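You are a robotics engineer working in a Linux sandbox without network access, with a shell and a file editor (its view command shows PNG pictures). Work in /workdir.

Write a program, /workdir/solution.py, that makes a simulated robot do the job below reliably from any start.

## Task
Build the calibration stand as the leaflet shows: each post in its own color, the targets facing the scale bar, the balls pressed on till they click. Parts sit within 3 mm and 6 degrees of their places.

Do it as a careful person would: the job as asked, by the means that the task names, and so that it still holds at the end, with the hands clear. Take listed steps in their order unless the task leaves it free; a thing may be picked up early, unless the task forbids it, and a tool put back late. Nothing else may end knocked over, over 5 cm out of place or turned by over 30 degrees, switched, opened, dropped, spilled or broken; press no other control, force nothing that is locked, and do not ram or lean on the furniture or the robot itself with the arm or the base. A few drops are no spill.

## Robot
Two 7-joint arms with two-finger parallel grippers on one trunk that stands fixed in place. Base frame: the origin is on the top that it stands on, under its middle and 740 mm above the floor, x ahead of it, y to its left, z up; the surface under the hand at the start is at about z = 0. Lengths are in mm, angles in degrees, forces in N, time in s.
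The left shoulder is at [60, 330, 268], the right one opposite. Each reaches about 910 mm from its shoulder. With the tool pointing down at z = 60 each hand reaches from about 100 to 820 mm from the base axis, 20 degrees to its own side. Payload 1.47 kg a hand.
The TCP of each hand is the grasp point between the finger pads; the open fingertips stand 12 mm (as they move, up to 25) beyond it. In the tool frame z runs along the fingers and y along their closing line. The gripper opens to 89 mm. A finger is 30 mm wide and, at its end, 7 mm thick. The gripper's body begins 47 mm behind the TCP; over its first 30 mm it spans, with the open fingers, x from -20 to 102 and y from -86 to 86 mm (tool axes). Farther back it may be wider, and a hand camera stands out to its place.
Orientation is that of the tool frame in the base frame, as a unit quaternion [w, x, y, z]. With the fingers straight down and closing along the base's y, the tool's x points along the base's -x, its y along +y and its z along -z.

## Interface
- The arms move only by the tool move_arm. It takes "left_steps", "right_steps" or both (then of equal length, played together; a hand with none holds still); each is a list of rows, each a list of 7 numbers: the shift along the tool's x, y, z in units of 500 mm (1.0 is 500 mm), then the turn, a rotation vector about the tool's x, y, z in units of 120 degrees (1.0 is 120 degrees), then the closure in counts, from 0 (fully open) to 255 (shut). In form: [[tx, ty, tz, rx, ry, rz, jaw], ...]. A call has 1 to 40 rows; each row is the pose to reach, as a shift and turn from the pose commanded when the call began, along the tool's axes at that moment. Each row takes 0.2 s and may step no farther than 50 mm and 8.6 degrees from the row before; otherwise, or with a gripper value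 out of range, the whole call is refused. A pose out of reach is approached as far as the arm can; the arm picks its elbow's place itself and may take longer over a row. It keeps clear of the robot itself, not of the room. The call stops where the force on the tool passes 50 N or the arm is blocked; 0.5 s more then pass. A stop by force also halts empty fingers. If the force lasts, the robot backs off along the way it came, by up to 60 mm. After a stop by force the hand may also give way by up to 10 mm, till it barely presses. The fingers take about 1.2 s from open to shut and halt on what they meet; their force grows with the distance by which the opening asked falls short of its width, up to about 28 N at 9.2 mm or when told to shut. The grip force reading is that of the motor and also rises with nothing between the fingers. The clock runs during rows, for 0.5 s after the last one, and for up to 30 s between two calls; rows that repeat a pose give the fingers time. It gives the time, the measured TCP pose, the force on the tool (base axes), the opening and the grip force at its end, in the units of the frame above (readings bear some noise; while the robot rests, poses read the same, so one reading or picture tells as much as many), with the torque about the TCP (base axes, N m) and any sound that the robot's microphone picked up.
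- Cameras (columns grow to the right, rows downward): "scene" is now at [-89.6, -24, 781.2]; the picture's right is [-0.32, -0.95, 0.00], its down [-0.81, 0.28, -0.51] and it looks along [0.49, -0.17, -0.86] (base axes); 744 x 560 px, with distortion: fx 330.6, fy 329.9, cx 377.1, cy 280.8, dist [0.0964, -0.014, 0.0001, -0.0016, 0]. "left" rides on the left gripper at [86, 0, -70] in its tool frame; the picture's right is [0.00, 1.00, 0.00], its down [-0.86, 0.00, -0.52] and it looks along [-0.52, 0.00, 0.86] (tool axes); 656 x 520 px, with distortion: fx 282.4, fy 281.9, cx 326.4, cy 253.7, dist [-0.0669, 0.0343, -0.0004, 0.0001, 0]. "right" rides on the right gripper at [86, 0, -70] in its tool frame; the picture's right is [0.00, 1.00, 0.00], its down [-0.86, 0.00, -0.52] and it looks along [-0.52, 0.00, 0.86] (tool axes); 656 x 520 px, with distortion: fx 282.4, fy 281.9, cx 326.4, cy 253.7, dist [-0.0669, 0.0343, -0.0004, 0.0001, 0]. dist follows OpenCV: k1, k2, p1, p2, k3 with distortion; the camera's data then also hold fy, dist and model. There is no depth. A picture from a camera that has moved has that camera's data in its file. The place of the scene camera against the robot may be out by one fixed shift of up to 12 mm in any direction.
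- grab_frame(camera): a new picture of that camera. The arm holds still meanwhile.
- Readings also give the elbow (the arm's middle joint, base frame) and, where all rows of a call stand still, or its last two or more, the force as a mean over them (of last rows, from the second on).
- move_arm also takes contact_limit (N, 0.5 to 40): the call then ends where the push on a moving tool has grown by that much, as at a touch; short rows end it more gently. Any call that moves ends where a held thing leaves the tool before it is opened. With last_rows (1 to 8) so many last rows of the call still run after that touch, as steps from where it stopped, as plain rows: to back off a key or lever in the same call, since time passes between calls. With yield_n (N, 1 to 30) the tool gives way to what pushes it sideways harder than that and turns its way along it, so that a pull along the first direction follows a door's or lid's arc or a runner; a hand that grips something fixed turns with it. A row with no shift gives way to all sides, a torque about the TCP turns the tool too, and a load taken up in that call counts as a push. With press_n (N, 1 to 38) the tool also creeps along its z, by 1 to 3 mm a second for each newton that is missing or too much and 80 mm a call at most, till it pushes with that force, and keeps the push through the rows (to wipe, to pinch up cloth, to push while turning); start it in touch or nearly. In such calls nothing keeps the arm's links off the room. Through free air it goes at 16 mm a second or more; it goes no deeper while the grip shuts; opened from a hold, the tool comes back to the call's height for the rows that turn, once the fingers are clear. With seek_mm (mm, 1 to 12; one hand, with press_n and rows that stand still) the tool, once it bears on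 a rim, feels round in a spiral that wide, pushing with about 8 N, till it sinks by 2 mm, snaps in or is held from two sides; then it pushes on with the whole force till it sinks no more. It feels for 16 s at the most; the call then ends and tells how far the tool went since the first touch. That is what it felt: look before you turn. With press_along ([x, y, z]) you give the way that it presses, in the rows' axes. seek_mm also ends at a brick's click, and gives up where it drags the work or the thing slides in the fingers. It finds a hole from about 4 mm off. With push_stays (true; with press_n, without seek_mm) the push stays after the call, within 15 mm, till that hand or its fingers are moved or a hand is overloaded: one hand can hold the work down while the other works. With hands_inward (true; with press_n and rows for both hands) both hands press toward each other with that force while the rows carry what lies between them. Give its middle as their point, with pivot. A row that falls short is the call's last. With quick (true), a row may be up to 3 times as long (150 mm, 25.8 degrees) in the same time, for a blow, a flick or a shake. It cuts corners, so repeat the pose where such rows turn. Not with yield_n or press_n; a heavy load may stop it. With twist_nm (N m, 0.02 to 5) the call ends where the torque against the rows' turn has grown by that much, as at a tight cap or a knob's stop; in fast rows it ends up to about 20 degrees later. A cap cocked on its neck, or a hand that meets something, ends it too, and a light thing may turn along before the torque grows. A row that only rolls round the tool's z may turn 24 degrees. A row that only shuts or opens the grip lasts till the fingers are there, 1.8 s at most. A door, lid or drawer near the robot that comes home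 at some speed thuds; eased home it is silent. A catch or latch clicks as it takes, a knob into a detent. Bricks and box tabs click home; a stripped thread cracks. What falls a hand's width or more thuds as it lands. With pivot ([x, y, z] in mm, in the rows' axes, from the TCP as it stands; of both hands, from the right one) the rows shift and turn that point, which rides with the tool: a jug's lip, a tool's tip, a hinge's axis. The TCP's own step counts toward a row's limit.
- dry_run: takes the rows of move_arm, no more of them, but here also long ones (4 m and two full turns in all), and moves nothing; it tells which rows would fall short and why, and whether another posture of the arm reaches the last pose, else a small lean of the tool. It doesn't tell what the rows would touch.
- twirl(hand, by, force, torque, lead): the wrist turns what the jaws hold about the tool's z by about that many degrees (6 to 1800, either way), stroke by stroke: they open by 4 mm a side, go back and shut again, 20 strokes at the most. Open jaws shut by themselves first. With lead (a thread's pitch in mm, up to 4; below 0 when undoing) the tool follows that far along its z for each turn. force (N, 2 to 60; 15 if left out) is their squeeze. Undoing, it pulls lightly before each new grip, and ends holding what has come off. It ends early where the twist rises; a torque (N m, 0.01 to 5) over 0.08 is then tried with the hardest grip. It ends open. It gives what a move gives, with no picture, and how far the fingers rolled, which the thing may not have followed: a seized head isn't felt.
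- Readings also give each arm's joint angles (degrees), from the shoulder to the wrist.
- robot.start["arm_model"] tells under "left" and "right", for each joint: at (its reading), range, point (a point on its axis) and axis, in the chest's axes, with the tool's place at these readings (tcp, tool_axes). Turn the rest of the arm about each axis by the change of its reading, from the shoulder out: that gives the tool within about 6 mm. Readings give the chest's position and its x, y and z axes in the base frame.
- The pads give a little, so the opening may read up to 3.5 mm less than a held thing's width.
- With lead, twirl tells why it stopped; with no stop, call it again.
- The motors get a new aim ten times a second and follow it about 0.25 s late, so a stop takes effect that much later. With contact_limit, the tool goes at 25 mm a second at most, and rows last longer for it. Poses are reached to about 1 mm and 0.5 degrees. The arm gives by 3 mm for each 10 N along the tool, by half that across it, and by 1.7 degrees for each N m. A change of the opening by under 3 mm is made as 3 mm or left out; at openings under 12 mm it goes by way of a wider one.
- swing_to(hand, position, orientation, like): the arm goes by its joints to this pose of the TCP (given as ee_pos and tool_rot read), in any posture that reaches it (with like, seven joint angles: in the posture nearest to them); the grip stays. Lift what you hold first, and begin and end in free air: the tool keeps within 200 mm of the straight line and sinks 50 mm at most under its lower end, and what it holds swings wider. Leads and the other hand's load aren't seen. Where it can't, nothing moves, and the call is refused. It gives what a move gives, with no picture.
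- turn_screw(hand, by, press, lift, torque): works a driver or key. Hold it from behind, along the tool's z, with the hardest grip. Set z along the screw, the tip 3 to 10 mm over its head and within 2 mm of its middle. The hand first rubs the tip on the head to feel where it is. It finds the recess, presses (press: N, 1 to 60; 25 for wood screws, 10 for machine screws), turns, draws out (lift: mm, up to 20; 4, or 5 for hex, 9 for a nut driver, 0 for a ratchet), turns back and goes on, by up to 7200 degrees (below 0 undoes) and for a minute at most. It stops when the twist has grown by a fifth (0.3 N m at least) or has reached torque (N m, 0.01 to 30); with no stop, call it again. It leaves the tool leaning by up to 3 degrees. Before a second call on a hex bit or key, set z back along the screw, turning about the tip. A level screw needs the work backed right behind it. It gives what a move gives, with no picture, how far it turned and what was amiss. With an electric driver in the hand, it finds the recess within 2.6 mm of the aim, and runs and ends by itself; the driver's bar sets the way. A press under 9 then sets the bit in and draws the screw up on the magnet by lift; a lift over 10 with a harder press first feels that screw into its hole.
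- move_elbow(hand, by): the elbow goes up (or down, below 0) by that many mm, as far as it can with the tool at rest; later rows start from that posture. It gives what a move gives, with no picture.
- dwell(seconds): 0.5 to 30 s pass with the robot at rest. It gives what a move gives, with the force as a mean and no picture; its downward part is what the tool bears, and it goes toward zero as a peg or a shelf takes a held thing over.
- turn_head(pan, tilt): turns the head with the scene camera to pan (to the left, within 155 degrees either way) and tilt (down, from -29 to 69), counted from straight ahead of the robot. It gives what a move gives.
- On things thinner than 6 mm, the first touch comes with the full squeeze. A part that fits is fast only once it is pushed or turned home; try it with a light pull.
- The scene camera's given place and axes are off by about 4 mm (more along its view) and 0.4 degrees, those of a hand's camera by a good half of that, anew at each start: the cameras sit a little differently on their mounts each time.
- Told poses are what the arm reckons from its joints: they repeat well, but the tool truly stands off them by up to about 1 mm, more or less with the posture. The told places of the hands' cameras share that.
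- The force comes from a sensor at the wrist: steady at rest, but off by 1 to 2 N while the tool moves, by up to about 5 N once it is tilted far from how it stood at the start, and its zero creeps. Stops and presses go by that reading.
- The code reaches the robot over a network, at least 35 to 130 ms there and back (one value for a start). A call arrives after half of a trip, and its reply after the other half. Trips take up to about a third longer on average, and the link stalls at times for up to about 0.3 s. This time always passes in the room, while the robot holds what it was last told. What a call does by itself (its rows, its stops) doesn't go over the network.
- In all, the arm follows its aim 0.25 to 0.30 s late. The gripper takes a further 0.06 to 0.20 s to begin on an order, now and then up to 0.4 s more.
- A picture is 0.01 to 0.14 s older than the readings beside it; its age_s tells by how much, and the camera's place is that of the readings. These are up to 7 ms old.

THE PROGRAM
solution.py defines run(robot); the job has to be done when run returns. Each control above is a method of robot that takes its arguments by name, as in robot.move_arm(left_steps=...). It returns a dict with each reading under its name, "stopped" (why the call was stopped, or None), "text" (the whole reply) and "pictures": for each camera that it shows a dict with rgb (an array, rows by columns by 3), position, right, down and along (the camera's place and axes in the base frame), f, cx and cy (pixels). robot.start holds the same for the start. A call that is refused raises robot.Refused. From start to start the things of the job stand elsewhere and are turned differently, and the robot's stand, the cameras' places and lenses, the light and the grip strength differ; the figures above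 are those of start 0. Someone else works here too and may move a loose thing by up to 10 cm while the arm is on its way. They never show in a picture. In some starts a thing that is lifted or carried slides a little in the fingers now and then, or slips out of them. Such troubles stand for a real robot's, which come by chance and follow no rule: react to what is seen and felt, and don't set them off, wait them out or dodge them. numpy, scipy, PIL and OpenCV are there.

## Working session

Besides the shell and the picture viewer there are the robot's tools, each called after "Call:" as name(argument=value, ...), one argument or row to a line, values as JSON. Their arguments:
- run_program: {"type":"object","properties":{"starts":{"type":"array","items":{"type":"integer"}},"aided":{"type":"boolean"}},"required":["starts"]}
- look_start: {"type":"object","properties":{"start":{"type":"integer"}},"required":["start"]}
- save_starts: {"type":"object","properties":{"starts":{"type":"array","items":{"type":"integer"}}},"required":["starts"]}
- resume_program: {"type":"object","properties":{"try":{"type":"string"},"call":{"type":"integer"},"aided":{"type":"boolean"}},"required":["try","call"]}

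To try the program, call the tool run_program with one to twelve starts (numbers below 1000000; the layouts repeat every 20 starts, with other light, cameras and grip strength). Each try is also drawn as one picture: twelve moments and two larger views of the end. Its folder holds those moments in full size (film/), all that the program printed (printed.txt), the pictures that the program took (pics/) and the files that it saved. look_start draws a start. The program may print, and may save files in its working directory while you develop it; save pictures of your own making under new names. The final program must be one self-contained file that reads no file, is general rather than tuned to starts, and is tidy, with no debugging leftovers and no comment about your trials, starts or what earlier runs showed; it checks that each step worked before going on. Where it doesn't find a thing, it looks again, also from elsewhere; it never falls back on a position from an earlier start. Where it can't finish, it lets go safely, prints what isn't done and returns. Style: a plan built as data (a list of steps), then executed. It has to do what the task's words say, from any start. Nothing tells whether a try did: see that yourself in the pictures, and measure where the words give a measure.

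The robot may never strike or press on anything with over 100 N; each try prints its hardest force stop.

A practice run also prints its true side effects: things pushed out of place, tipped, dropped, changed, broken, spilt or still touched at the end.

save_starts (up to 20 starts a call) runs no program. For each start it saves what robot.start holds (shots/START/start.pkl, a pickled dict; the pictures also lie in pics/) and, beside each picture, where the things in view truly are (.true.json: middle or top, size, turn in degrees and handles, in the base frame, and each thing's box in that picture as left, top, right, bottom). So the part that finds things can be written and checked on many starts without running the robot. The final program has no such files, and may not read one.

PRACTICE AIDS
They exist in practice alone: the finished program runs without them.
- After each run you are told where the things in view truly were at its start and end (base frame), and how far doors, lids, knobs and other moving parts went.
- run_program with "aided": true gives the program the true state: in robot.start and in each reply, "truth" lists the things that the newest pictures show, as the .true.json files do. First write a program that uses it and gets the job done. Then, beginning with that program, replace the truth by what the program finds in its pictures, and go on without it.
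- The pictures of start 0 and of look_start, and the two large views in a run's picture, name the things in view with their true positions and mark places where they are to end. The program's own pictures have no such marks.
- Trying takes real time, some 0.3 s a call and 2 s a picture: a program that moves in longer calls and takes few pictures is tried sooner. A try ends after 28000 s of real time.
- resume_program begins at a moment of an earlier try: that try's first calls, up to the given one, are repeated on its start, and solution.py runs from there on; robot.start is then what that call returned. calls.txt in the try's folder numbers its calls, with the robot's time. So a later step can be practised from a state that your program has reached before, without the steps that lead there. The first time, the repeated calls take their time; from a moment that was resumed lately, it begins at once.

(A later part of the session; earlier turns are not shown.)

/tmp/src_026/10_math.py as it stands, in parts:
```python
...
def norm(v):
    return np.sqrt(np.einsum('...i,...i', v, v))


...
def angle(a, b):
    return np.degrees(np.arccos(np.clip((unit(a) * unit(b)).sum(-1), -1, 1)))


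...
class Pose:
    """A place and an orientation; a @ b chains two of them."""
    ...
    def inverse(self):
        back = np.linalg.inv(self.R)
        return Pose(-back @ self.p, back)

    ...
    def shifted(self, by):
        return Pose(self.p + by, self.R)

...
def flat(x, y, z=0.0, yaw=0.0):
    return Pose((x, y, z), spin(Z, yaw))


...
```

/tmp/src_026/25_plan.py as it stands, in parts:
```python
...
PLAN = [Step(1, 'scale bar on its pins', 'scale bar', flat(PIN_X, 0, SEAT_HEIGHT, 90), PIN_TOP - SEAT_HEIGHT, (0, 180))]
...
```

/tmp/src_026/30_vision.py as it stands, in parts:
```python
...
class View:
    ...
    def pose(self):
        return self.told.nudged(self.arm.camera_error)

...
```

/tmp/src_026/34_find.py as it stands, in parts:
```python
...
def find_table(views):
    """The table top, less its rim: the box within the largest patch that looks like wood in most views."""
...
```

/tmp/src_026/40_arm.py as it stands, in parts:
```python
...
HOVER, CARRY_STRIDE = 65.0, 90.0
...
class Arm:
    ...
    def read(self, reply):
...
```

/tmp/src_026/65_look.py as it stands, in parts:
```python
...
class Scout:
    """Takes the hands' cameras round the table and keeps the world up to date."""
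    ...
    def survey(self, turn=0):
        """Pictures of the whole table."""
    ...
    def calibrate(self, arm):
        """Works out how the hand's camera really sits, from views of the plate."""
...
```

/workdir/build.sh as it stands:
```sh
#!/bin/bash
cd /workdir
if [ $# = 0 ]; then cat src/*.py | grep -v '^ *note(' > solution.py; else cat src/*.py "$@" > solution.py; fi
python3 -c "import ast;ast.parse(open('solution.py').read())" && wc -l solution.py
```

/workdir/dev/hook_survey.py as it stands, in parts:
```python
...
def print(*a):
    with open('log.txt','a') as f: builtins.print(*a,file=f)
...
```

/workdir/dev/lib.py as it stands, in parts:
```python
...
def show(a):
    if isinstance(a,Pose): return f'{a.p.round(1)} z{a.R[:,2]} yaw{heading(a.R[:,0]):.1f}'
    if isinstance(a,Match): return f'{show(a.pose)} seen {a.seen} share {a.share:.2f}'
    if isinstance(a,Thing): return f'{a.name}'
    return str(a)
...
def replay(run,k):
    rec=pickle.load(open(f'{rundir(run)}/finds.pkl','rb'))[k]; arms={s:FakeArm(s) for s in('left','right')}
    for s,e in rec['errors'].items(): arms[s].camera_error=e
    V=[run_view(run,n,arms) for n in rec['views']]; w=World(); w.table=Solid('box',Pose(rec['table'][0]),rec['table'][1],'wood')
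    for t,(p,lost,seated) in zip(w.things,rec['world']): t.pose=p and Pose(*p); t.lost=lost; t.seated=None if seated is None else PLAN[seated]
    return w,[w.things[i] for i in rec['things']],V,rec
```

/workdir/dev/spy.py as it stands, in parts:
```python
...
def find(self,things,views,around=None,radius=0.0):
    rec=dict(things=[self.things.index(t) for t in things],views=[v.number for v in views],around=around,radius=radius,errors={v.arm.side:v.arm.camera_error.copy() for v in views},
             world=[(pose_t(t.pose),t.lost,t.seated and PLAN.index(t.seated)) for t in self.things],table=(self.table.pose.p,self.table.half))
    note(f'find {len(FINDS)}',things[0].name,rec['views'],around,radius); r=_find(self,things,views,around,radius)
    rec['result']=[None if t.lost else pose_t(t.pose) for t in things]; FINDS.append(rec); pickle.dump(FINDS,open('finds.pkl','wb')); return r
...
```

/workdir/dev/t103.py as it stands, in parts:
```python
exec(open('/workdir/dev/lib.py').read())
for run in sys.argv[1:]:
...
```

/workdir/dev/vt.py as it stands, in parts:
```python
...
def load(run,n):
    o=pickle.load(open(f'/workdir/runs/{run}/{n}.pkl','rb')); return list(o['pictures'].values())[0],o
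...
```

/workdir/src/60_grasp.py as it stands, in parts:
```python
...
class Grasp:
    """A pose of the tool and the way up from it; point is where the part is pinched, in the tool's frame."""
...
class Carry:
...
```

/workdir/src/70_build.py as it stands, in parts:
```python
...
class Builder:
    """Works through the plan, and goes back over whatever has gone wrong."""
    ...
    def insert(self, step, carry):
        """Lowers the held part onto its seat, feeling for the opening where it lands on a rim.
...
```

```bash
cd /workdir && awk '/^leads/{f=1} f' runs/031_start138/log.txt | grep -v ' swing \|candidate' | cut -c1-200 | head -60
```

```text
leads ball [73, 76] (array([ 238., -384.,   28.]), 355) (array([ 241., -383.,   28.]), 355) (array([ 238., -381.,   22.]), 342) (array([ 237., -380.,   21.]), 312) (array([ 240., -380.,   25.]), 307) 
find 1 ball [73, 76] [ 238.19 -383.71   27.7 ] 40 
found ball [ 236.4 -380.4   17.3] z[ 0.93  0.14 -0.33] yaw72.1 seen 115 share 0.97 
carry ball pressed on the yellow post right [ 245.9 -378.9   28. ] z[-0.82 -0.12 -0.56] yaw-171.4 [ 354.7 -141.   182.5] z[ 0.61 -0.53 -0.59] yaw139.0 12.1 
 [77] t818 move_ r  [304.7, -341.3, 213.8] F [-0.1, 0.5, 0.4] op 53.8   
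 [82] picture right 
sight ball #82 [ 235.8 -380.5   17.4] z[ 0.93  0.14 -0.34] yaw71.9 seen 91 share 0.98   moved [-0.6 -0.2  0.1] [-0.   0.  -0.2]
 [84] t828 move_ r {'contact_limit': 12} [245.3, -378.9, 73.7] F [0.3, 0.1, 0.4] op 53.8   
 [85] t831 move_ r {'contact_limit': 8} [245.9, -378.8, 28.2] F [0.2, 0.6, 0.4] op 53.8   
 [86] t833 move_ r  [245.9, -378.8, 28.3] F [0.4, 0.2, 0.8] op 37.1   
 [87] picture right 
sight ball #87 [ 235.3 -380.2   17.5] z[ 0.93  0.14 -0.33] yaw72.1 seen 101 share 0.82   moved [-0.5  0.3  0.1] [ 0.  -0.   0.2]
 [88] t836 move_ r  [245.8, -379.5, 92.8] F [0.1, 0.4, 0.3] op 37.1   
 [99] picture right 
   held truly white ball [ 4.18  0.   17.3 ] tilt 1 yaw -175.0 
sight plate #99 [ 324.4 -148.6   -0. ] z[0. 0. 1.] yaw-0.1 seen 62 share 0.87   moved [-0.3  1.2 -0. ] [-0.   0.  -0.2]
sight ball #99 [ 363.3 -149.4  234.4] z[-0.02  0.01  1.  ] yaw105.0 seen 100 share 0.85   moved [-1.5  1.1 -2.8] [-0.5 -1.4  0. ]
sunk ball #99 3 [ 362.8 -149.   234.3] z[-0.02  0.01  1.  ] yaw105.0 seen 100 share 0.84 
sight yellow post #99 [ 364.  -148.6   17.9] z[-0. -0.  1.] yaw-0.1 seen 89 share 1.00   moved [-0.6 -0.  -0.1] [ 0.  -0.1 -0. ]
 [100] t854 move_ r {'contact_limit': 6} [355.4, -140.4, 204.8] F [-0.8, 0.9, 0.8] op 36.3   
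 [101] picture right 
   held truly white ball [ 3.73 -0.11 17.56] tilt 2 yaw -175.0 
sight plate #101 [ 324.8 -148.9   -0.2] z[ 0. -0.  1.] yaw-0.0 seen 140 share 0.84   moved [ 0.3 -0.3 -0.1] [0. 0. 0.]
sight ball #101 [ 363.6 -147.6  195.1] z[ 0.01 -0.02  1.  ] yaw104.9 seen 98 share 0.85   moved [-0.4  0.4 -0.1] [ 0.4  0.6 -0. ]
sight yellow post #101 [ 364.6 -148.6   17.7] z[-0. -0.  1.] yaw-0.0 seen 153 share 0.99   moved [-0.3  0.2 -0.2] [ 0.1 -0.1 -0. ]
 [103] t858 move_ r {'contact_limit': 6} [356.3, -141.7, 186.8] F [-0.7, 0.8, 1.6] op 36.3  STOP:  row 12 : the force on the tool changed by as much as was asked  
insert [ 0.32 -0.3   0.5 ] [-0.7  0.8  1.6] 
 [104] t860 move_ r {'press_n': 26.0} [357.8, -137.1, 184.7] F [-0.9, 1.3, 24.7] op 36.3  heard: snap 
press [ 1.58  4.51 -1.43] [-0.9  1.3 24.7] True 
 [105] t862 move_ r  [355.9, -140.8, 184.2] F [-0.2, 1.9, 23.4] op 36.3   
centre [-1.58 -4.51  0.  ] [-0.2  1.9 23.4] 
 [106] t863 move_ r  [356.0, -141.1, 184.2] F [-0.5, 1.6, 23.8] op 36.3   
centre [ 0.26 -0.9   0.  ] [-0.5  1.6 23.8] 
 [107] t865 move_ r  [356.1, -141.0, 184.4] F [-0.9, 0.9, 0.7] op 54.2   
 [108] t867 move_ r  [355.4, -146.2, 238.5] F [-0.8, 1.1, 0.2] op 54.2   
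 [109] picture right 
sight plate #109 [ 324.6 -148.9   -0.2] z[ 0. -0.  1.] yaw-0.1 seen 70 share 0.87   moved [-0.2 -0.  -0. ] [-0.  0. -0.]
sight ball #109 [ 364.  -149.5  176.4] z[ 0.02 -0.01  1.  ] yaw105.6 seen 148 share 0.95   moved [-0.7 -1.2 -0.6] [0.5 2.3 0. ]
 [113] t874 move_ r  [364.6, -80.3, 253.9] F [-0.3, 0.6, 0.6] op 88.9   
 [114] picture right 
 [117] picture right 
 [120] picture right 
sight plate #114 [ 325.  -149.6   -0.2] z[ 0. -0.  1.] yaw-0.1 seen 626 share 0.86   moved [ 0.4 -0.7  0. ] [-0.  -0.  -0.1]
sight scale bar #114 [ 277.5 -149.1   17.9] z[-0.01  0.    1.  ] yaw89.9 seen 510 share 0.85   moved [0.2 0.5 0.1] [-0.2 -0.8  0.1]
sight ball #114 [360.3 -64.6 116.8] z[ 0. -0.  1.] yaw-0.2 seen 181 share 0.98   moved [-0.3  0.3 -0. ] [0. 0. 0.]
sight ball #114 [ 360.1 -234.9  146.9] z[-0.01  0.    1.  ] yaw-0.2 seen 162 share 0.98   moved [ 0.2 -0.   0.1] [-0.1 -0.4 -0. ]
sight ball #114 [ 365.2 -149.8  176.9] z[ 0. -0.  1.] yaw105.5 seen 222 share 0.97   moved [0.9 0.4 0.5] [-0.6 -0.8  0. ]
sight target #114 [ 316.7 -197.    17. ] z[ 0.01 -0.    1.  ] yaw-0.8 seen 216 share 0.95   moved [ 0.1  0.7 -0.8] [ 0.2  0.7 -0.6]
sight target #114 [ 317.1 -101.8   17.3] z[-0.  0.  1.] yaw-1.5 seen 240 share 0.91   moved [-0.3  0.  -0.5] [-0.1 -0.  -1.3]
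END real 138 cpu 21 sim 890.3 calls 123 MB 170 
```

```bash
cd /workdir && cat > dev/h138b.py <<'E'


_advance=Builder.advance
def advance(self):
    if self.carry: return _advance(self)
    w=self.world; arm=self.arms[1]; w.unseen=[]
    def put(t,p): t.pose,t.lost=p,False
    put(w.plate,flat(325,-150)); put(w.leaflet,flat(649,-126,0,4)@flat(-97,0)); put(w.rack,flat(345,105)); put(w.strip,flat(325,-370))
    for step in PLAN[:-1]:
        t=next(t for t in w.parts if t.name==step.part and not t.seated); put(t,w.plate.pose@step.seat); t.seated=step; t.clicked=bool(step.onto)
    part=next(t for t in w.parts if t.lost); step=PLAN[-1]; goal=w.plate.pose@step.seat
    put(part,goal.shifted(step.lift*Z)); arm.jaw=255
    arm.load,arm.grip,arm.held_opening=part,arm.pose.inverse()@part.pose,arm.opening
    self.carry=Carry(arm,part,Grasp(arm.pose,HOVER*Z,arm.grip.p,38,54,0),goal,0)
    self.insert(step,self.carry)
    raise SystemError('not noticed')
Builder.advance=advance
def get_bearings(self):
    w=self.world; self.views=[]; self.survey(); w.table=find_table(self.views); w.find([w.strip],self.views)
    for arm in self.arms[::-1]: self.calibrate(arm)
    self.ready=True
Scout.get_bearings=get_bearings
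E
./build.sh dev/spy.py dev/h138b.py
```

```text
2281 solution.py
```

Call:
resume_program(
  try="028_start138",
  call=375,
  aided=true,
)

```text
start 138: the program ran to its end; ended at 1007 s after 192 calls; force stops 0; side effects: none; picture: runs/032_start138/film.png
truly, at the start (base frame, mm): blue post middle [380.0, 165.0, 64.0], turned -90.0 degrees; red post middle [380.0, 105.0, 49.0], turned -90.0 degrees; yellow post middle [380.0, 45.0, 79.0], turned -90.0 degrees; checkered target middle [310.0, 145.0, 43.0], turned -90.0 degrees; checkered target middle [310.0, 65.0, 43.0], turned -90.0 degrees; scale bar middle [308.0, -397.0, 6.0], turned -69.0 degrees; white ball middle [234.0, -326.0, 24.0], turned -175.0 degrees; white ball middle [464.0, -213.0, 24.0], turned -3.0 degrees; calibration plate middle [325.0, -150.0, 20.0], turned -90.0 degrees; leaflet middle [649.0, -126.0, 133.0], turned -86.0 degrees
truly, at the end (base frame, mm): blue post middle [360.0, -235.0, 73.0], turned -137.0 degrees; red post middle [360.0, -65.0, 58.0], turned 147.0 degrees; yellow post middle [365.0, -150.0, 88.0], turned -56.0 degrees; checkered target middle [317.0, -102.0, 52.0], turned -91.0 degrees; checkered target middle [317.0, -198.0, 52.0], turned -90.0 degrees; scale bar middle [277.0, -150.0, 24.0], turned 90.0 degrees; white ball middle [365.0, -150.0, 172.0], turned -165.0 degrees; white ball middle [360.0, -235.0, 142.0], turned 111.0 degrees; white ball middle [360.0, -65.0, 112.0], turned -139.0 degrees
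Going back over it: the ball has shifted in the fingers.
The stand is built and checked.
```

```bash
cd /workdir && head -24 runs/032_start138/log.txt | cut -c1-180; echo ...; awk '/^leads/{f=1} f' runs/032_start138/log.txt | grep '^found\|^carry\|^detour\|^insert\|^press\|TROUBLE\|thud' | cut -c1-200; grep -c thud runs/032_start138/log.txt
```

```text
 [3] picture right 
   held truly white ball [ 3.7  -0.33 12.39] tilt 42 yaw 131.0 
sight plate #3 [ 325.6 -151.4   -0.1] z[-0. -0.  1.] yaw0.3 seen 137 share 0.89   moved [ 0.6 -1.4 -0.1] [ 0.  -0.   0.3]
sight ball #3 [ 365.  -152.1  236.2] z[-0.06  0.13  0.99] yaw-0.0 seen 109 share 0.60   moved [ 0.  -2.1 -0.8] [-7.5 -3.2 -0.2]
sunk ball #3 2 [ 365.1 -151.9  236. ] z[-0.23 -0.63  0.75] yaw-3.9 seen 108 share 0.88 
TROUBLE the ball has shifted in the fingers 
 [4] t708 move_ r {'contact_limit': 15} [367.0, -141.5, 275.3] F [-0.2, 1.0, -0.1] op 36.7   
 [5] t709 swing r  [425.2, -195.7, 239.1] F [-0.3, 0.9, 0.0] op 36.7 off2  
 [6] t710 swing r  [468.6, -260.2, 204.7] F [-0.3, 0.8, -0.3] op 36.7 off4  
 [7] t712 swing r  [496.8, -329.0, 171.2] F [-0.2, 0.9, 0.0] op 36.7 off1  
 [8] t713 swing r  [508.0, -400.4, 136.8] F [-0.2, 1.2, 0.0] op 36.7 off1  
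 [9] t714 swing r  [501.8, -468.9, 102.4] F [-0.2, 0.9, -0.1] op 36.7 off1  
 [11] t719 move_ r {'contact_limit': 5} [502.5, -469.1, 37.1] F [-0.4, 0.9, -0.1] op 36.7   
 [12] t721 move_ r  [502.4, -469.1, 37.1] F [-0.3, 1.0, 0.2] op 54.2   
 [13] t723 move_ r  [502.0, -469.3, 102.0] F [-0.1, 0.6, 0.0] op 54.2   
 [14] picture right 
sight ball #14 [ 496.1 -484.8   29.1] z[-0.  0.  1.] yaw1.1 seen 126 share 0.23   moved [-4.4 -5.1  0.1] [-0. -0.  0.]
 [15] t726 swing r  [100.0, -699.6, 400.5] F [-0.5, 0.8, 0.6] op 54.2 off2  
 [17] t730 swing l  [329.5, 429.4, 399.9] F [-0.1, 0.3, -0.4] op 29.6 off3  
 [19] picture left 
 [20] t734 swing l  [329.9, 130.9, 399.8] F [0.2, 0.1, -0.4] op 29.6 off1  
 [22] picture left 
 [23] t740 swing l  [429.6, 150.2, 419.6] F [0.0, -0.1, -0.5] op 29.6 off1  
 [25] picture left 
...
found ball [ 482.5 -512.4   18.8] z[ 0.42 -0.58 -0.69] yaw-150.2 seen 164 share 0.95 
detour ball right [ 482.5 -512.4   29.8] z[ 0.  0. -1.] yaw-54.1 [ 540.  -540.    30.1] z[ 0. -0. -1.] yaw65.9 bal0 
found ball [ 541.1 -541.2   17.6] z[ 0.26  0.68 -0.68] yaw49.5 seen 179 share 0.98 
detour ball right [ 544.3 -536.8   30.3] z[-0.34 -0.46 -0.82] yaw-125.9 [ 427.2 -606.1   29.1] z[-0.4   0.33 -0.86] yaw-42.0 bal12 
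found ball [ 420.8 -597.6   18.8] z[-0.77  0.51  0.37] yaw-34.4 seen 174 share 0.94 
carry ball pressed on the yellow post right [ 418.9 -596.3   29.6] z[ 0.17 -0.11 -0.98] yaw-33.5 [ 364.7 -140.7  183. ] z[ 0.01 -0.83 -0.56] yaw90.4 6.7 
insert [ 0.74 -0.06  0.47] [0.  0.7 1.8] 
press [ 2.15  4.26 -1.23] [-0.2  0.8 24. ] True 
0
```

```bash
cd /workdir && export OMP_NUM_THREADS=1 OPENBLAS_NUM_THREADS=1 && cat > /tmp/c.py <<'E'
exec(open('/workdir/dev/lib.py').read())
n=bad=0
for d in sys.argv[1:]:
    run=d.split('/')[-1]; recs=pickle.load(open(d+'/finds.pkl','rb'))
    for k,rec in enumerate(recs):
        if rec['radius']!=40 or rec['things'][0] not in (7,8,9) or not rec['result'][0]: continue
        w,things,V,rec=replay(run,k); w.find(things,V,rec['around'],rec['radius']); t=things[0]; p=Pose(*rec['result'][0]); n+=1
        if t.lost or norm(p.p-t.pose.p)>2 or angle(p.R[:,2],t.pose.R[:,2])>6:
            bad+=1; print(run,k,'was',show(p),'now',t.lost or show(t.pose),flush=True)
print(n,'finds,',bad,'differ')
E
(timeout 560 python3 /tmp/c.py runs/021_* runs/018_start62 runs/015_start37 > /tmp/c1.txt 2>&1 &) ; timeout 560 python3 /tmp/c.py $(ls -d runs/024_* | grep -v 111) runs/020_start8* > /tmp/c2.txt 2>&1; sleep 5; cat /tmp/c1.txt /tmp/c2.txt
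```

```text
48 finds, 0 differ
024_start104 3 was [255.8 -79.3  18.6] z[ 0.81 -0.45  0.37] yaw153.3 now [255.8 -79.3  18.6] z[ 0.9  -0.36  0.22] yaw169.9
020_start84 3 was [255.7 -78.3  18.6] z[ 0.87 -0.32  0.37] yaw160.8 now [255.8 -78.6  17.3] z[ 0.9  -0.37  0.23] yaw150.8
71 finds, 2 differ
```

```bash
cd /workdir && python3 - <<'E'
import json,glob
for f in sorted(glob.glob('/workdir/shots/4/pics/*.true.json')):
    for t in json.load(open(f))['things']:
        if 'ball' in t['name']: print({k:v for k,v in t.items() if k in('centre','tilt','yaw')})
E
for r in 024_start104 020_start84; do grep -A1 'held truly white ball' runs/$r/log.txt | grep 'held' | head -8; grep '^carry ball\|^detour' runs/$r/log.txt | cut -c1-170; grep '^sight ball' runs/$r/log.txt | head -16 | cut -c1-150; done
```

```text
{'centre': [251.0, -77.0, 17.0], 'yaw': -70.0, 'tilt': 76}
{'centre': [359.0, -262.0, 24.0], 'yaw': -174.0, 'tilt': 0}
{'centre': [249.0, -116.0, 24.0], 'yaw': -57.0, 'tilt': 0}
{'centre': [251.0, -77.0, 17.0], 'yaw': -70.0, 'tilt': 76}
{'centre': [359.0, -262.0, 24.0], 'yaw': -174.0, 'tilt': 0}
{'centre': [249.0, -116.0, 24.0], 'yaw': -57.0, 'tilt': 0}
{'centre': [251.0, -77.0, 17.0], 'yaw': -70.0, 'tilt': 76}
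{'centre': [359.0, -262.0, 24.0], 'yaw': -174.0, 'tilt': 0}
{'centre': [249.0, -116.0, 24.0], 'yaw': -57.0, 'tilt': 0}
carry ball pressed on the red post right [ 248.4 -116.1   39.8] z[-0.  0. -1.] yaw90.0 [358.9 184.9 127.8] z[ 0.  0. -1.] yaw36.7 1.0 
carry ball pressed on the blue post right [ 359.  -261.8   39.9] z[-0. -0. -1.] yaw-30.0 [359.4  14.7 157.5] z[ 0.  0. -1.] yaw55.9 0.5 
carry ball pressed on the yellow post right [260.7 -82.   30.3] z[-0.5   0.28 -0.82] yaw151.0 [372.1 103.9 186.3] z[-0.47 -0.26 -0.84] yaw29.1 6.5 
carry ball pressed on the yellow post left [ 226.3 -141.4   30.3] z[-0.57  0.   -0.82] yaw179.9 [369.3 104.9 186.3] z[-0.38 -0.39 -0.84] yaw46.2 6.4 
sight ball #239 [ 248.5 -115.6   28.6] z[ 0. -0.  1.] yaw8.5 seen 69 share 1.00   moved [ 0.1  0.5 -0.1] [ 0. -0. -0.]
sight ball #244 [ 249.1 -115.4   28.5] z[ 0. -0.  1.] yaw8.5 seen 61 share 0.89   moved [ 0.6  0.2 -0.2] [0.  0.1 0. ]
sight ball #253 [359.3 184.9 176.7] z[-0.01 -0.01  1.  ] yaw-44.9 seen 88 share 0.99   moved [-0.3 -0.3 -0.2] [ 0.5 -0.8 -0. ]
sight ball #255 [359.3 183.5 134.3] z[-0.01 -0.01  1.  ] yaw-44.9 seen 84 share 0.96   moved [-0.1 -0.  -0.1] [ 0.3 -0.1 -0. ]
sight ball #262 [360.8 184.9 116.5] z[-0.01 -0.02  1.  ] yaw-44.9 seen 79 share 0.99   moved [ 1.6 -0.1 -0.1] [-0.3  0.5  0. ]
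sight ball #267 [ 359.4 -262.6   28.7] z[0. 0. 1.] yaw-146.0 seen 72 share 1.00   moved [ 0.4 -0.8 -0.1] [-0.  0. -0.]
sight ball #272 [ 359.4 -263.2   28.5] z[-0.  0.  1.] yaw-146.0 seen 95 share 0.97   moved [-0.  -0.5 -0.3] [-0.2 -0.2  0. ]
sight ball #279 [359.   13.8 205.5] z[-0.01 -0.02  1.  ] yaw-60.2 seen 87 share 0.99   moved [-0.4 -0.6 -0.6] [ 0.7 -0.2 -0.1]
sight ball #281 [359.9  14.7 164.8] z[-0. -0.  1.] yaw-60.2 seen 93 share 0.92   moved [-0.1 -0.1 -0.1] [-0.  -0.1 -0. ]
sight ball #288 [360.1  14.9 145.7] z[-0.02 -0.02  1.  ] yaw-60.3 seen 81 share 0.94   moved [ 0.7  1.  -0.6] [-0.  -0.1 -0. ]
sight ball #292 [256.6 -79.2  18.5] z[ 0.88 -0.3   0.37] yaw163.5 seen 96 share 0.83   moved [ 0.9  0.1 -0. ] [ 0.   0.  10.2]
sight ball #297 [256.6 -78.9  18.4] z[ 0.88 -0.29  0.37] yaw163.8 seen 108 share 0.64   moved [-0.1  0.3 -0.1] [0.  0.  0.3]
sight ball #304 [365.   99.4 236.3] z[-0.2  -0.07  0.98] yaw30.5 seen 100 share 0.92   moved [ 0.1 -0.1 -0.1] [  4.1 -11.2   0.1]
sight ball #306 [364.2  99.3 208.5] z[-0.09 -0.04  1.  ] yaw30.1 seen 97 share 0.81   moved [-0.2  0.  -0.1] [ 0.6 -1.2 -0. ]
sight ball #314 [360.1  93.6 197.8] z[-0.04 -0.02  1.  ] yaw30.0 seen 97 share 0.91   moved [-0.   0.1  0.1] [ 0.2 -0.7 -0. ]
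sight ball #316 [359.7  92.7 197.6] z[-0.05 -0.02  1.  ] yaw29.8 seen 99 share 0.89   moved [-0.  0.  0.] [-0.  -0.3 -0. ]
carry ball pressed on the red post right [ 249.3 -115.4   39.8] z[ 0. -0. -1.] yaw75.0 [359.9 185.  127.7] z[-0.  0. -1.] yaw126.8 0.9 
carry ball pressed on the blue post right [ 359.7 -262.3   39.9] z[ 0. -0. -1.] yaw15.0 [360.3  15.5 157.6] z[ 0.  0. -1.] yaw143.2 0.6 
carry ball pressed on the yellow post right [261.1 -80.2  30.3] z[-0.54  0.2  -0.82] yaw160.1 [362.8 109.1 186.8] z[ 0.14 -0.53 -0.84] yaw104.6 6.1 
carry ball pressed on the yellow post right [257.4 -77.1  30. ] z[-0.39  0.12 -0.91] yaw162.8 [362.5 109.3 185.1] z[ 0.19 -0.67 -0.72] yaw106.1 6.6 
sight ball #241 [ 249.3 -115.1   28.7] z[-0.  0.  1.] yaw53.2 seen 74 share 0.97   moved [-0.   0.3 -0.1] [-0. -0.  0.]
sight ball #246 [ 249.  -114.6   28.6] z[-0.  0.  1.] yaw53.2 seen 58 share 0.81   moved [-0.3  0.5 -0.1] [ 0. -0. -0.]
sight ball #255 [360.  184.7 176.9] z[ 0.01 -0.01  1.  ] yaw105.0 seen 101 share 0.95   moved [ 0.1 -0.1  0.1] [ 0.5  0.6 -0. ]
sight ball #257 [360.5 185.4 134.5] z[-0.01 -0.01  1.  ] yaw105.0 seen 92 share 0.98   moved [ 0.  -0.  -0.1] [ 0.1 -0.1 -0. ]
sight ball #264 [359.9 185.4 116.3] z[-0.01 -0.02  1.  ] yaw105.1 seen 98 share 0.97   moved [-0.7  0.5 -0.3] [-0.   0.3  0. ]
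sight ball #268 [ 360.2 -261.9   28.8] z[-0.  0.  1.] yaw21.8 seen 75 share 1.00   moved [ 0.5  0.3 -0. ] [-0.  0. -0.]
sight ball #273 [ 360.5 -263.1   28.7] z[-0.  0.  1.] yaw21.9 seen 102 share 0.90   moved [ 0.2 -1.1 -0.1] [ 0.  -0.2  0. ]
sight ball #280 [360.5  16.1 206.4] z[ 0.02 -0.    1.  ] yaw149.8 seen 101 share 0.96   moved [ 0.3 -0.2 -0.2] [ 0.2  0.8 -0. ]
sight ball #282 [360.1  15.4 164.6] z[-0. -0.  1.] yaw149.8 seen 103 share 0.96   moved [-0.1 -0.   0.1] [ 0.1 -0.1 -0. ]
sight ball #289 [359.3  15.3 147.1] z[-0.02 -0.02  1.  ] yaw149.8 seen 95 share 0.87   moved [-0.9 -0.   0.6] [0.1 0.1 0. ]
sight ball #294 [252.5 -75.6  18.6] z[ 0.89 -0.26  0.37] yaw164.4 seen 101 share 1.00   moved [-3.2  2.7 -0. ] [0.  0.  3.6]
sight ball #311 [252.8 -75.8  18.8] z[ 0.89 -0.26  0.37] yaw160.6 seen 96 share 1.00   moved [-0.8  0.2 -0. ] [0. 0. 1.]
sight ball #316 [252.4 -75.1  18.8] z[ 0.89 -0.25  0.37] yaw160.9 seen 111 share 0.97   moved [-0.4  0.7  0. ] [0.  0.  0.2]
sight ball #324 [365.4 100.7 236.9] z[-0.  0.  1.] yaw104.9 seen 104 share 0.97   moved [-0.1  0.1 -0.1] [-0.1 -0.2 -0. ]
sight ball #326 [364.6 101.1 194.9] z[ 0.   -0.03  1.  ] yaw104.8 seen 107 share 0.93   moved [ 0.  -0.1  0. ] [ 1.3  0.2 -0. ]
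sight ball #333 [365.  100.2 177. ] z[ 0.   -0.02  1.  ] yaw104.8 seen 121 share 0.98   moved [-0.   1.3 -0.2] [0.6 1.1 0. ]
```

```bash
cd /workdir && ./build.sh && awk 'length>120{print FILENAME": "FNR": "length}' solution.py; grep -c 'note(\|open(\|pickle\|truth' solution.py; diff /tmp/final_027.py solution.py; cp solution.py /tmp/final_033.py; cp -r src /tmp/src_033; pgrep -fa 'python3 /tmp'
```

```text
2172 solution.py
0
1260,1262c1260,1264
<         """The nearest pose in which a thing lies still on what is under it."""
<         middle, poses = pose(thing.core), []
<         for up, height in RESTS.get(thing.kind, [(Z, 0)]):
---
>         """The nearest pose in which a thing lies still on what is under it; a ball's collar may stay in the air."""
>         middle, poses, rests = pose(thing.core), [], RESTS.get(thing.kind, [(Z, 0)])
>         if thing.kind == 'ball' and pose.R[2, 2] < TIPPED[2]:
>             rests = [(spin(Y, angle(pose.R[2], Z)) @ Z, BALL_RADIUS)]
>         for up, height in rests:
1536a1539,1542
>     def askew(self):
>         return angle(self.part.pose.R[:, 2], self.goal.R[:, 2]) > 25
> 
>     @property
1540c1546
<         return norm(shift[:2]) < 20 and shift[2] < 5
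---
>         return norm(shift[:2]) < 20 and shift[2] < 5 and not self.askew
1872c1878
<         """Follows a part as it slides in the fingers; how far a post has sunk shows in its paint, not its outline."""
---
>         """Follows a part as it slides in the fingers; how far a post has sunk or a ball rolled shows in its paint."""
1878c1884
<         if part.kind == 'post':
---
>         if part.kind in ROUND:
1880,1882c1886,1889
<             sunk = max((part.pose.shifted(-depth * Z) for depth in range(0, 30, 2)),
<                        key=lambda pose: evidence.gain(part.solids(pose))[0])
<             match = better(match, self.sight(part, views, spread, pose=sunk, frame=frame))
---
>             sunk = [part.pose.shifted(-depth * Z) for depth in range(0, 30, 2)]
>             rolled = [match.pose.swung(spin(line, roll), match.pose.p) for roll in (0, -20, 20, -40, 40, -60, 60)]
>             slid = max(sunk if part.kind == 'post' else rolled, key=lambda pose: evidence.gain(part.solids(pose))[0])
>             match = better(match, self.sight(part, views, spread, pose=slid, frame=frame))
1885c1892
<         elif match.seen > 40 and match.share < 0.3:
---
>         if match.seen > 40 and match.share < 0.3 or carry.askew:
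2026a2034,2035
>             if not (part.clicked or in_place):
>                 self.sight_load(carry, [arm.picture()])
```

Call:
run_program(
  starts=[140,141,142,143,144,145,146,147,148,149,150,151],
)

```text
start 140: the program ran to its end; ended at 622 s after 356 calls; force stops 0; side effects: none; picture: runs/033_start140/film.png
truly, at the start (base frame, mm): blue post middle [380.0, 165.0, 64.0], turned -90.0 degrees; red post middle [380.0, 105.0, 49.0], turned -90.0 degrees; yellow post middle [380.0, 45.0, 79.0], turned -90.0 degrees; checkered target middle [310.0, 145.0, 43.0], turned -90.0 degrees; checkered target middle [310.0, 65.0, 43.0], turned -90.0 degrees; scale bar middle [329.0, -564.0, 6.0], turned 11.0 degrees; white ball middle [468.0, -217.0, 24.0], turned 122.0 degrees; white ball middle [231.0, -416.0, 24.0], turned -72.0 degrees; white ball middle [200.0, -216.0, 24.0], turned 55.0 degrees; calibration plate middle [325.0, -150.0, 20.0], turned -90.0 degrees; leaflet middle [639.0, -266.0, 133.0], turned -83.0 degrees
truly, at the end (base frame, mm): blue post middle [360.0, -235.0, 73.0], turned 33.0 degrees; red post middle [360.0, -65.0, 58.0], turned -134.0 degrees; yellow post middle [365.0, -150.0, 88.0], turned 28.0 degrees; checkered target middle [317.0, -102.0, 52.0], turned -90.0 degrees; checkered target middle [317.0, -198.0, 52.0], turned -90.0 degrees; scale bar middle [277.0, -150.0, 24.0], turned 90.0 degrees; white ball middle [360.0, -65.0, 112.0], turned -116.0 degrees; white ball middle [365.0, -150.0, 172.0], turned 119.0 degrees; white ball middle [360.0, -235.0, 142.0], turned 164.0 degrees
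Going back over it: the blue post is not where it was.
The stand is built and checked.

start 141: the program ran to its end; ended at 552 s after 332 calls; force stops 0; side effects: none; picture: runs/033_start141/film.png
truly, at the start (base frame, mm): blue post middle [380.0, 265.0, 64.0], turned -90.0 degrees; red post middle [380.0, 205.0, 49.0], turned -90.0 degrees; yellow post middle [380.0, 145.0, 79.0], turned -90.0 degrees; checkered target middle [310.0, 245.0, 43.0], turned -90.0 degrees; checkered target middle [310.0, 165.0, 43.0], turned -90.0 degrees; scale bar middle [172.0, -332.0, 6.0], turned 89.0 degrees; white ball middle [464.0, -218.0, 24.0], turned 63.0 degrees; white ball middle [209.0, -9.0, 24.0], turned -58.0 degrees; white ball middle [429.0, -349.0, 24.0], turned -64.0 degrees; calibration plate middle [325.0, -50.0, 20.0], turned -90.0 degrees; leaflet middle [652.0, -46.0, 133.0], turned -87.0 degrees
truly, at the end (base frame, mm): blue post middle [360.0, -135.0, 73.0], turned -104.0 degrees; red post middle [360.0, 35.0, 58.0], turned 121.0 degrees; yellow post middle [365.0, -50.0, 88.0], turned -60.0 degrees; checkered target middle [317.0, -2.0, 52.0], turned -90.0 degrees; checkered target middle [317.0, -98.0, 52.0], turned -90.0 degrees; scale bar middle [277.0, -50.0, 24.0], turned -90.0 degrees; white ball middle [360.0, -135.0, 142.0], turned -157.0 degrees; white ball middle [360.0, 35.0, 112.0], turned -82.0 degrees; white ball middle [365.0, -50.0, 172.0], turned 104.0 degrees
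The stand is built and checked.

start 142: the program ran to its end; ended at 579 s after 329 calls; force stops 0; side effects: none; picture: runs/033_start142/film.png
truly, at the start (base frame, mm): blue post middle [330.0, 215.0, 64.0], turned -90.0 degrees; red post middle [330.0, 155.0, 49.0], turned -90.0 degrees; yellow post middle [330.0, 95.0, 79.0], turned -90.0 degrees; checkered target middle [260.0, 195.0, 43.0], turned -90.0 degrees; checkered target middle [260.0, 115.0, 43.0], turned -90.0 degrees; scale bar middle [415.0, -171.0, 6.0], turned 94.0 degrees; white ball middle [403.0, -77.0, 24.0], turned -45.0 degrees; white ball middle [311.0, -420.0, 33.0], turned -93.0 degrees; white ball middle [239.0, -438.0, 24.0], turned -92.0 degrees; leaflet middle [621.0, -152.0, 133.0], turned -79.0 degrees; calibration plate middle [275.0, -100.0, 20.0], turned -90.0 degrees
truly, at the end (base frame, mm): blue post middle [307.0, -185.0, 73.0], turned -90.0 degrees; red post middle [304.0, -15.0, 58.0], turned -29.0 degrees; yellow post middle [311.0, -100.0, 88.0], turned 167.0 degrees; checkered target middle [262.0, -53.0, 52.0], turned -89.0 degrees; checkered target middle [264.0, -149.0, 52.0], turned -89.0 degrees; scale bar middle [223.0, -102.0, 24.0], turned 91.0 degrees; white ball middle [304.0, -15.0, 112.0], turned -128.0 degrees; white ball middle [307.0, -185.0, 142.0], turned -112.0 degrees; white ball middle [311.0, -100.0, 172.0], turned -99.0 degrees
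The stand is built and checked.

start 143: the program ran to its end; ended at 869 s after 454 calls; force stops 0; side effects: none; picture: runs/033_start143/film.png
truly, at the start (base frame, mm): blue post middle [380.0, 165.0, 64.0], turned -90.0 degrees; red post middle [380.0, 105.0, 49.0], turned -90.0 degrees; yellow post middle [380.0, 45.0, 79.0], turned -90.0 degrees; checkered target middle [310.0, 145.0, 43.0], turned -90.0 degrees; checkered target middle [310.0, 65.0, 43.0], turned -90.0 degrees; scale bar middle [172.0, -520.0, 6.0], turned 14.0 degrees; white ball middle [241.0, -389.0, 24.0], turned 16.0 degrees; white ball middle [167.0, -386.0, 24.0], turned 106.0 degrees; white ball middle [394.0, -459.0, 33.0], turned 88.0 degrees; leaflet middle [591.0, -199.0, 133.0], turned -85.0 degrees; calibration plate middle [325.0, -150.0, 20.0], turned -90.0 degrees
truly, at the end (base frame, mm): blue post middle [360.0, -235.0, 73.0], turned -26.0 degrees; red post middle [360.0, -65.0, 58.0], turned -135.0 degrees; yellow post middle [365.0, -150.0, 88.0], turned 149.0 degrees; checkered target middle [317.0, -102.0, 52.0], turned -91.0 degrees; checkered target middle [317.0, -198.0, 52.0], turned -90.0 degrees; scale bar middle [277.0, -150.0, 24.0], turned -90.0 degrees; white ball middle [360.0, -65.0, 112.0], turned 39.0 degrees; white ball middle [365.0, -150.0, 172.0], turned 18.0 degrees; white ball middle [360.0, -235.0, 142.0], turned -103.0 degrees
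Going back over it: the fingers missed the scale bar.
Going back over it: the ball slipped out of the fingers.
The stand is built and checked.

start 144: the program ran to its end; ended at 664 s after 384 calls; force stops 0; side effects: none; picture: runs/033_start144/film.png
truly, at the start (base frame, mm): blue post middle [380.0, 415.0, 64.0], turned -90.0 degrees; red post middle [380.0, 355.0, 49.0], turned -90.0 degrees; yellow post middle [380.0, 295.0, 79.0], turned -90.0 degrees; checkered target middle [310.0, 395.0, 43.0], turned -90.0 degrees; checkered target middle [310.0, 315.0, 43.0], turned -90.0 degrees; scale bar middle [183.0, -52.0, 6.0], turned 3.0 degrees; white ball middle [251.0, -77.0, 17.0], turned -70.0 degrees; white ball middle [359.0, -262.0, 24.0], turned -174.0 degrees; white ball middle [249.0, -116.0, 24.0], turned -57.0 degrees; leaflet middle [554.0, -22.0, 133.0], turned -100.0 degrees; calibration plate middle [325.0, 100.0, 20.0], turned -90.0 degrees
truly, at the end (base frame, mm): blue post middle [360.0, 15.0, 73.0], turned 103.0 degrees; red post middle [360.0, 185.0, 58.0], turned -102.0 degrees; yellow post middle [365.0, 100.0, 88.0], turned 121.0 degrees; checkered target middle [317.0, 148.0, 52.0], turned -91.0 degrees; checkered target middle [317.0, 52.0, 52.0], turned -91.0 degrees; scale bar middle [277.0, 100.0, 24.0], turned 90.0 degrees; white ball middle [365.0, 100.0, 172.0], turned -37.0 degrees; white ball middle [360.0, 15.0, 142.0], turned -124.0 degrees; white ball middle [360.0, 185.0, 112.0], turned -14.0 degrees
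Going back over it: the target is not where it was.
Going back over it: the target is not where it was.
Going back over it: the red post is not where it was.
The stand is built and checked.

start 145: the program ran to its end; ended at 760 s after 436 calls; force stops 0; side effects: none; picture: runs/033_start145/film.png
truly, at the start (base frame, mm): blue post middle [380.0, 265.0, 64.0], turned -90.0 degrees; red post middle [380.0, 205.0, 49.0], turned -90.0 degrees; yellow post middle [380.0, 145.0, 79.0], turned -90.0 degrees; checkered target middle [310.0, 245.0, 43.0], turned -90.0 degrees; checkered target middle [310.0, 165.0, 43.0], turned -90.0 degrees; scale bar middle [110.0, -151.0, 6.0], turned -163.0 degrees; white ball middle [244.0, -272.0, 24.0], turned -113.0 degrees; white ball middle [470.0, -28.0, 24.0], turned 125.0 degrees; white ball middle [316.0, -224.0, 24.0], turned -170.0 degrees; calibration plate middle [325.0, -50.0, 20.0], turned -90.0 degrees; leaflet middle [655.0, 42.0, 133.0], turned -78.0 degrees
truly, at the end (base frame, mm): blue post middle [360.0, -135.0, 73.0], turned -62.0 degrees; red post middle [360.0, 35.0, 58.0], turned -76.0 degrees; yellow post middle [365.0, -50.0, 88.0], turned -12.0 degrees; checkered target middle [317.0, -2.0, 52.0], turned -90.0 degrees; checkered target middle [317.0, -98.0, 52.0], turned -90.0 degrees; scale bar middle [277.0, -51.0, 24.0], turned 90.0 degrees; white ball middle [360.0, 35.0, 112.0], turned -89.0 degrees; white ball middle [365.0, -50.0, 172.0], turned -172.0 degrees; white ball middle [360.0, -135.0, 142.0], turned -137.0 degrees
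Going back over it: the target doesn't seem to sit right.
Going back over it: the target faces another way.
Going back over it: the ball slipped out of the fingers.
Going back over it: the ball slipped out of the fingers.
The stand is built and checked.

start 146: the program ran to its end; ended at 602 s after 345 calls; force stops 0; side effects: none; picture: runs/033_start146/film.png
truly, at the start (base frame, mm): blue post middle [380.0, 315.0, 64.0], turned -90.0 degrees; red post middle [380.0, 255.0, 49.0], turned -90.0 degrees; yellow post middle [380.0, 195.0, 79.0], turned -90.0 degrees; checkered target middle [310.0, 295.0, 43.0], turned -90.0 degrees; checkered target middle [310.0, 215.0, 43.0], turned -90.0 degrees; scale bar middle [418.0, -392.0, 6.0], turned -94.0 degrees; white ball middle [451.0, -155.0, 24.0], turned 115.0 degrees; white ball middle [470.0, 24.0, 24.0], turned -82.0 degrees; white ball middle [283.0, -218.0, 24.0], turned 161.0 degrees; calibration plate middle [325.0, 0.0, 20.0], turned -90.0 degrees; leaflet middle [637.0, -17.0, 133.0], turned -83.0 degrees
truly, at the end (base frame, mm): blue post middle [360.0, -85.0, 73.0], turned -71.0 degrees; red post middle [360.0, 85.0, 58.0], turned -108.0 degrees; yellow post middle [365.0, 0.0, 88.0], turned -74.0 degrees; checkered target middle [317.0, 48.0, 52.0], turned -91.0 degrees; checkered target middle [317.0, -48.0, 52.0], turned -90.0 degrees; scale bar middle [277.0, 0.0, 24.0], turned -90.0 degrees; white ball middle [360.0, -85.0, 142.0], turned 162.0 degrees; white ball middle [360.0, 85.0, 112.0], turned -78.0 degrees; white ball middle [365.0, 0.0, 172.0], turned -111.0 degrees
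The stand is built and checked.

start 147: the program ran to its end; ended at 571 s after 344 calls; force stops 0; side effects: none; picture: runs/033_start147/film.png
truly, at the start (base frame, mm): blue post middle [380.0, 415.0, 64.0], turned -90.0 degrees; red post middle [380.0, 355.0, 49.0], turned -90.0 degrees; yellow post middle [380.0, 295.0, 79.0], turned -90.0 degrees; checkered target middle [310.0, 395.0, 43.0], turned -90.0 degrees; checkered target middle [310.0, 315.0, 43.0], turned -90.0 degrees; scale bar middle [252.0, -196.0, 6.0], turned 42.0 degrees; white ball middle [477.0, -91.0, 24.0], turned -162.0 degrees; white ball middle [475.0, -247.0, 24.0], turned 76.0 degrees; white ball middle [348.0, -315.0, 24.0], turned 134.0 degrees; leaflet middle [648.0, 150.0, 133.0], turned -85.0 degrees; calibration plate middle [325.0, 100.0, 20.0], turned -90.0 degrees
truly, at the end (base frame, mm): blue post middle [360.0, 15.0, 73.0], turned -119.0 degrees; red post middle [360.0, 185.0, 58.0], turned -122.0 degrees; yellow post middle [365.0, 100.0, 88.0], turned -121.0 degrees; checkered target middle [317.0, 148.0, 52.0], turned -90.0 degrees; checkered target middle [317.0, 52.0, 52.0], turned -90.0 degrees; scale bar middle [277.0, 100.0, 24.0], turned 90.0 degrees; white ball middle [360.0, 185.0, 112.0], turned -53.0 degrees; white ball middle [360.0, 15.0, 142.0], turned 40.0 degrees; white ball middle [365.0, 100.0, 172.0], turned 120.0 degrees
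The stand is built and checked.

start 148: the program ran to its end; ended at 612 s after 352 calls; force stops 0; side effects: none; picture: runs/033_start148/film.png
truly, at the start (base frame, mm): blue post middle [380.0, 365.0, 64.0], turned -90.0 degrees; red post middle [380.0, 305.0, 49.0], turned -90.0 degrees; yellow post middle [380.0, 245.0, 79.0], turned -90.0 degrees; checkered target middle [310.0, 345.0, 43.0], turned -90.0 degrees; checkered target middle [310.0, 265.0, 43.0], turned -90.0 degrees; scale bar middle [119.0, -170.0, 6.0], turned -90.0 degrees; white ball middle [216.0, -305.0, 24.0], turned -75.0 degrees; white ball middle [268.0, -148.0, 24.0], turned 150.0 degrees; white ball middle [495.0, 22.0, 24.0], turned -179.0 degrees; leaflet middle [672.0, 74.0, 133.0], turned -97.0 degrees; calibration plate middle [325.0, 50.0, 20.0], turned -90.0 degrees
truly, at the end (base frame, mm): blue post middle [360.0, -35.0, 73.0], turned 30.0 degrees; red post middle [360.0, 135.0, 58.0], turned 179.0 degrees; yellow post middle [365.0, 50.0, 88.0], turned -44.0 degrees; checkered target middle [317.0, 98.0, 52.0], turned -90.0 degrees; checkered target middle [317.0, 2.0, 52.0], turned -91.0 degrees; scale bar middle [277.0, 50.0, 24.0], turned 90.0 degrees; white ball middle [365.0, 50.0, 172.0], turned -103.0 degrees; white ball middle [360.0, -35.0, 142.0], turned 137.0 degrees; white ball middle [360.0, 135.0, 112.0], turned 41.0 degrees
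Going back over it: the ball is not where it was.
The stand is built and checked.

start 149: the program ran to its end; ended at 588 s after 332 calls; force stops 0; side effects: none; picture: runs/033_start149/film.png
truly, at the start (base frame, mm): blue post middle [280.0, 365.0, 64.0], turned -90.0 degrees; red post middle [280.0, 305.0, 49.0], turned -90.0 degrees; yellow post middle [280.0, 245.0, 79.0], turned -90.0 degrees; checkered target middle [210.0, 265.0, 43.0], turned -90.0 degrees; scale bar middle [94.0, -158.0, 6.0], turned -80.0 degrees; white ball middle [411.0, -301.0, 24.0], turned 178.0 degrees; white ball middle [186.0, -109.0, 24.0], turned -58.0 degrees; white ball middle [358.0, -58.0, 24.0], turned -168.0 degrees; leaflet middle [564.0, -21.0, 133.0], turned -92.0 degrees; camera lens middle [590.0, 630.0, 40.0], turned -90.0 degrees; calibration plate middle [225.0, 50.0, 20.0], turned -90.0 degrees
truly, at the end (base frame, mm): blue post middle [260.0, -35.0, 73.0], turned 15.0 degrees; red post middle [260.0, 135.0, 58.0], turned -102.0 degrees; yellow post middle [265.0, 50.0, 88.0], turned -91.0 degrees; checkered target middle [217.0, 2.0, 52.0], turned -90.0 degrees; checkered target middle [217.0, 98.0, 52.0], turned -90.0 degrees; scale bar middle [177.0, 50.0, 24.0], turned 90.0 degrees; white ball middle [265.0, 50.0, 172.0], turned -166.0 degrees; white ball middle [260.0, -35.0, 142.0], turned -88.0 degrees; white ball middle [260.0, 135.0, 112.0], turned 149.0 degrees
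The stand is built and checked.

start 150: the program ran to its end; ended at 641 s after 352 calls; force stops 0; side effects: none; picture: runs/033_start150/film.png
truly, at the start (base frame, mm): blue post middle [330.0, 315.0, 64.0], turned -90.0 degrees; red post middle [330.0, 255.0, 49.0], turned -90.0 degrees; yellow post middle [330.0, 195.0, 79.0], turned -90.0 degrees; checkered target middle [260.0, 295.0, 43.0], turned -90.0 degrees; checkered target middle [260.0, 215.0, 43.0], turned -90.0 degrees; scale bar middle [113.0, -221.0, 6.0], turned -158.0 degrees; white ball middle [442.0, 40.0, 24.0], turned 176.0 degrees; white ball middle [414.0, -171.0, 24.0], turned -1.0 degrees; white ball middle [243.0, -186.0, 24.0], turned 74.0 degrees; leaflet middle [586.0, -53.0, 133.0], turned -90.0 degrees; calibration plate middle [275.0, 0.0, 20.0], turned -90.0 degrees; camera lens middle [640.0, 580.0, 40.0], turned -90.0 degrees
truly, at the end (base frame, mm): blue post middle [310.0, -85.0, 73.0], turned -128.0 degrees; red post middle [310.0, 85.0, 58.0], turned -21.0 degrees; yellow post middle [315.0, 0.0, 88.0], turned -77.0 degrees; checkered target middle [267.0, 48.0, 52.0], turned -91.0 degrees; checkered target middle [267.0, -48.0, 52.0], turned -90.0 degrees; scale bar middle [227.0, 0.0, 24.0], turned 90.0 degrees; white ball middle [310.0, 85.0, 112.0], turned -44.0 degrees; white ball middle [315.0, 0.0, 172.0], turned -43.0 degrees; white ball middle [310.0, -85.0, 142.0], turned -176.0 degrees
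Going back over it: the red post has turned in the fingers.
Going back over it: the red post slipped out of the fingers.
The stand is built and checked.

start 151: the program ran to its end; ended at 580 s after 344 calls; force stops 0; side effects: none; picture: runs/033_start151/film.png
truly, at the start (base frame, mm): blue post middle [330.0, 315.0, 64.0], turned -90.0 degrees; red post middle [330.0, 255.0, 49.0], turned -90.0 degrees; yellow post middle [330.0, 195.0, 79.0], turned -90.0 degrees; checkered target middle [260.0, 295.0, 43.0], turned -90.0 degrees; checkered target middle [260.0, 215.0, 43.0], turned -90.0 degrees; scale bar middle [125.0, -201.0, 6.0], turned -22.0 degrees; white ball middle [324.0, -335.0, 33.0], turned -19.0 degrees; white ball middle [244.0, -328.0, 24.0], turned -150.0 degrees; white ball middle [393.0, -92.0, 24.0], turned -162.0 degrees; leaflet middle [558.0, 53.0, 133.0], turned -83.0 degrees; calibration plate middle [275.0, 0.0, 20.0], turned -90.0 degrees
truly, at the end (base frame, mm): blue post middle [310.0, -85.0, 73.0], turned -103.0 degrees; red post middle [310.0, 85.0, 58.0], turned -119.0 degrees; yellow post middle [315.0, 0.0, 88.0], turned -91.0 degrees; checkered target middle [267.0, 48.0, 52.0], turned -90.0 degrees; checkered target middle [267.0, -48.0, 52.0], turned -90.0 degrees; scale bar middle [227.0, 0.0, 24.0], turned 90.0 degrees; white ball middle [310.0, -85.0, 142.0], turned 14.0 degrees; white ball middle [315.0, 0.0, 172.0], turned 45.0 degrees; white ball middle [310.0, 85.0, 112.0], turned 84.0 degrees
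The stand is built and checked.
```

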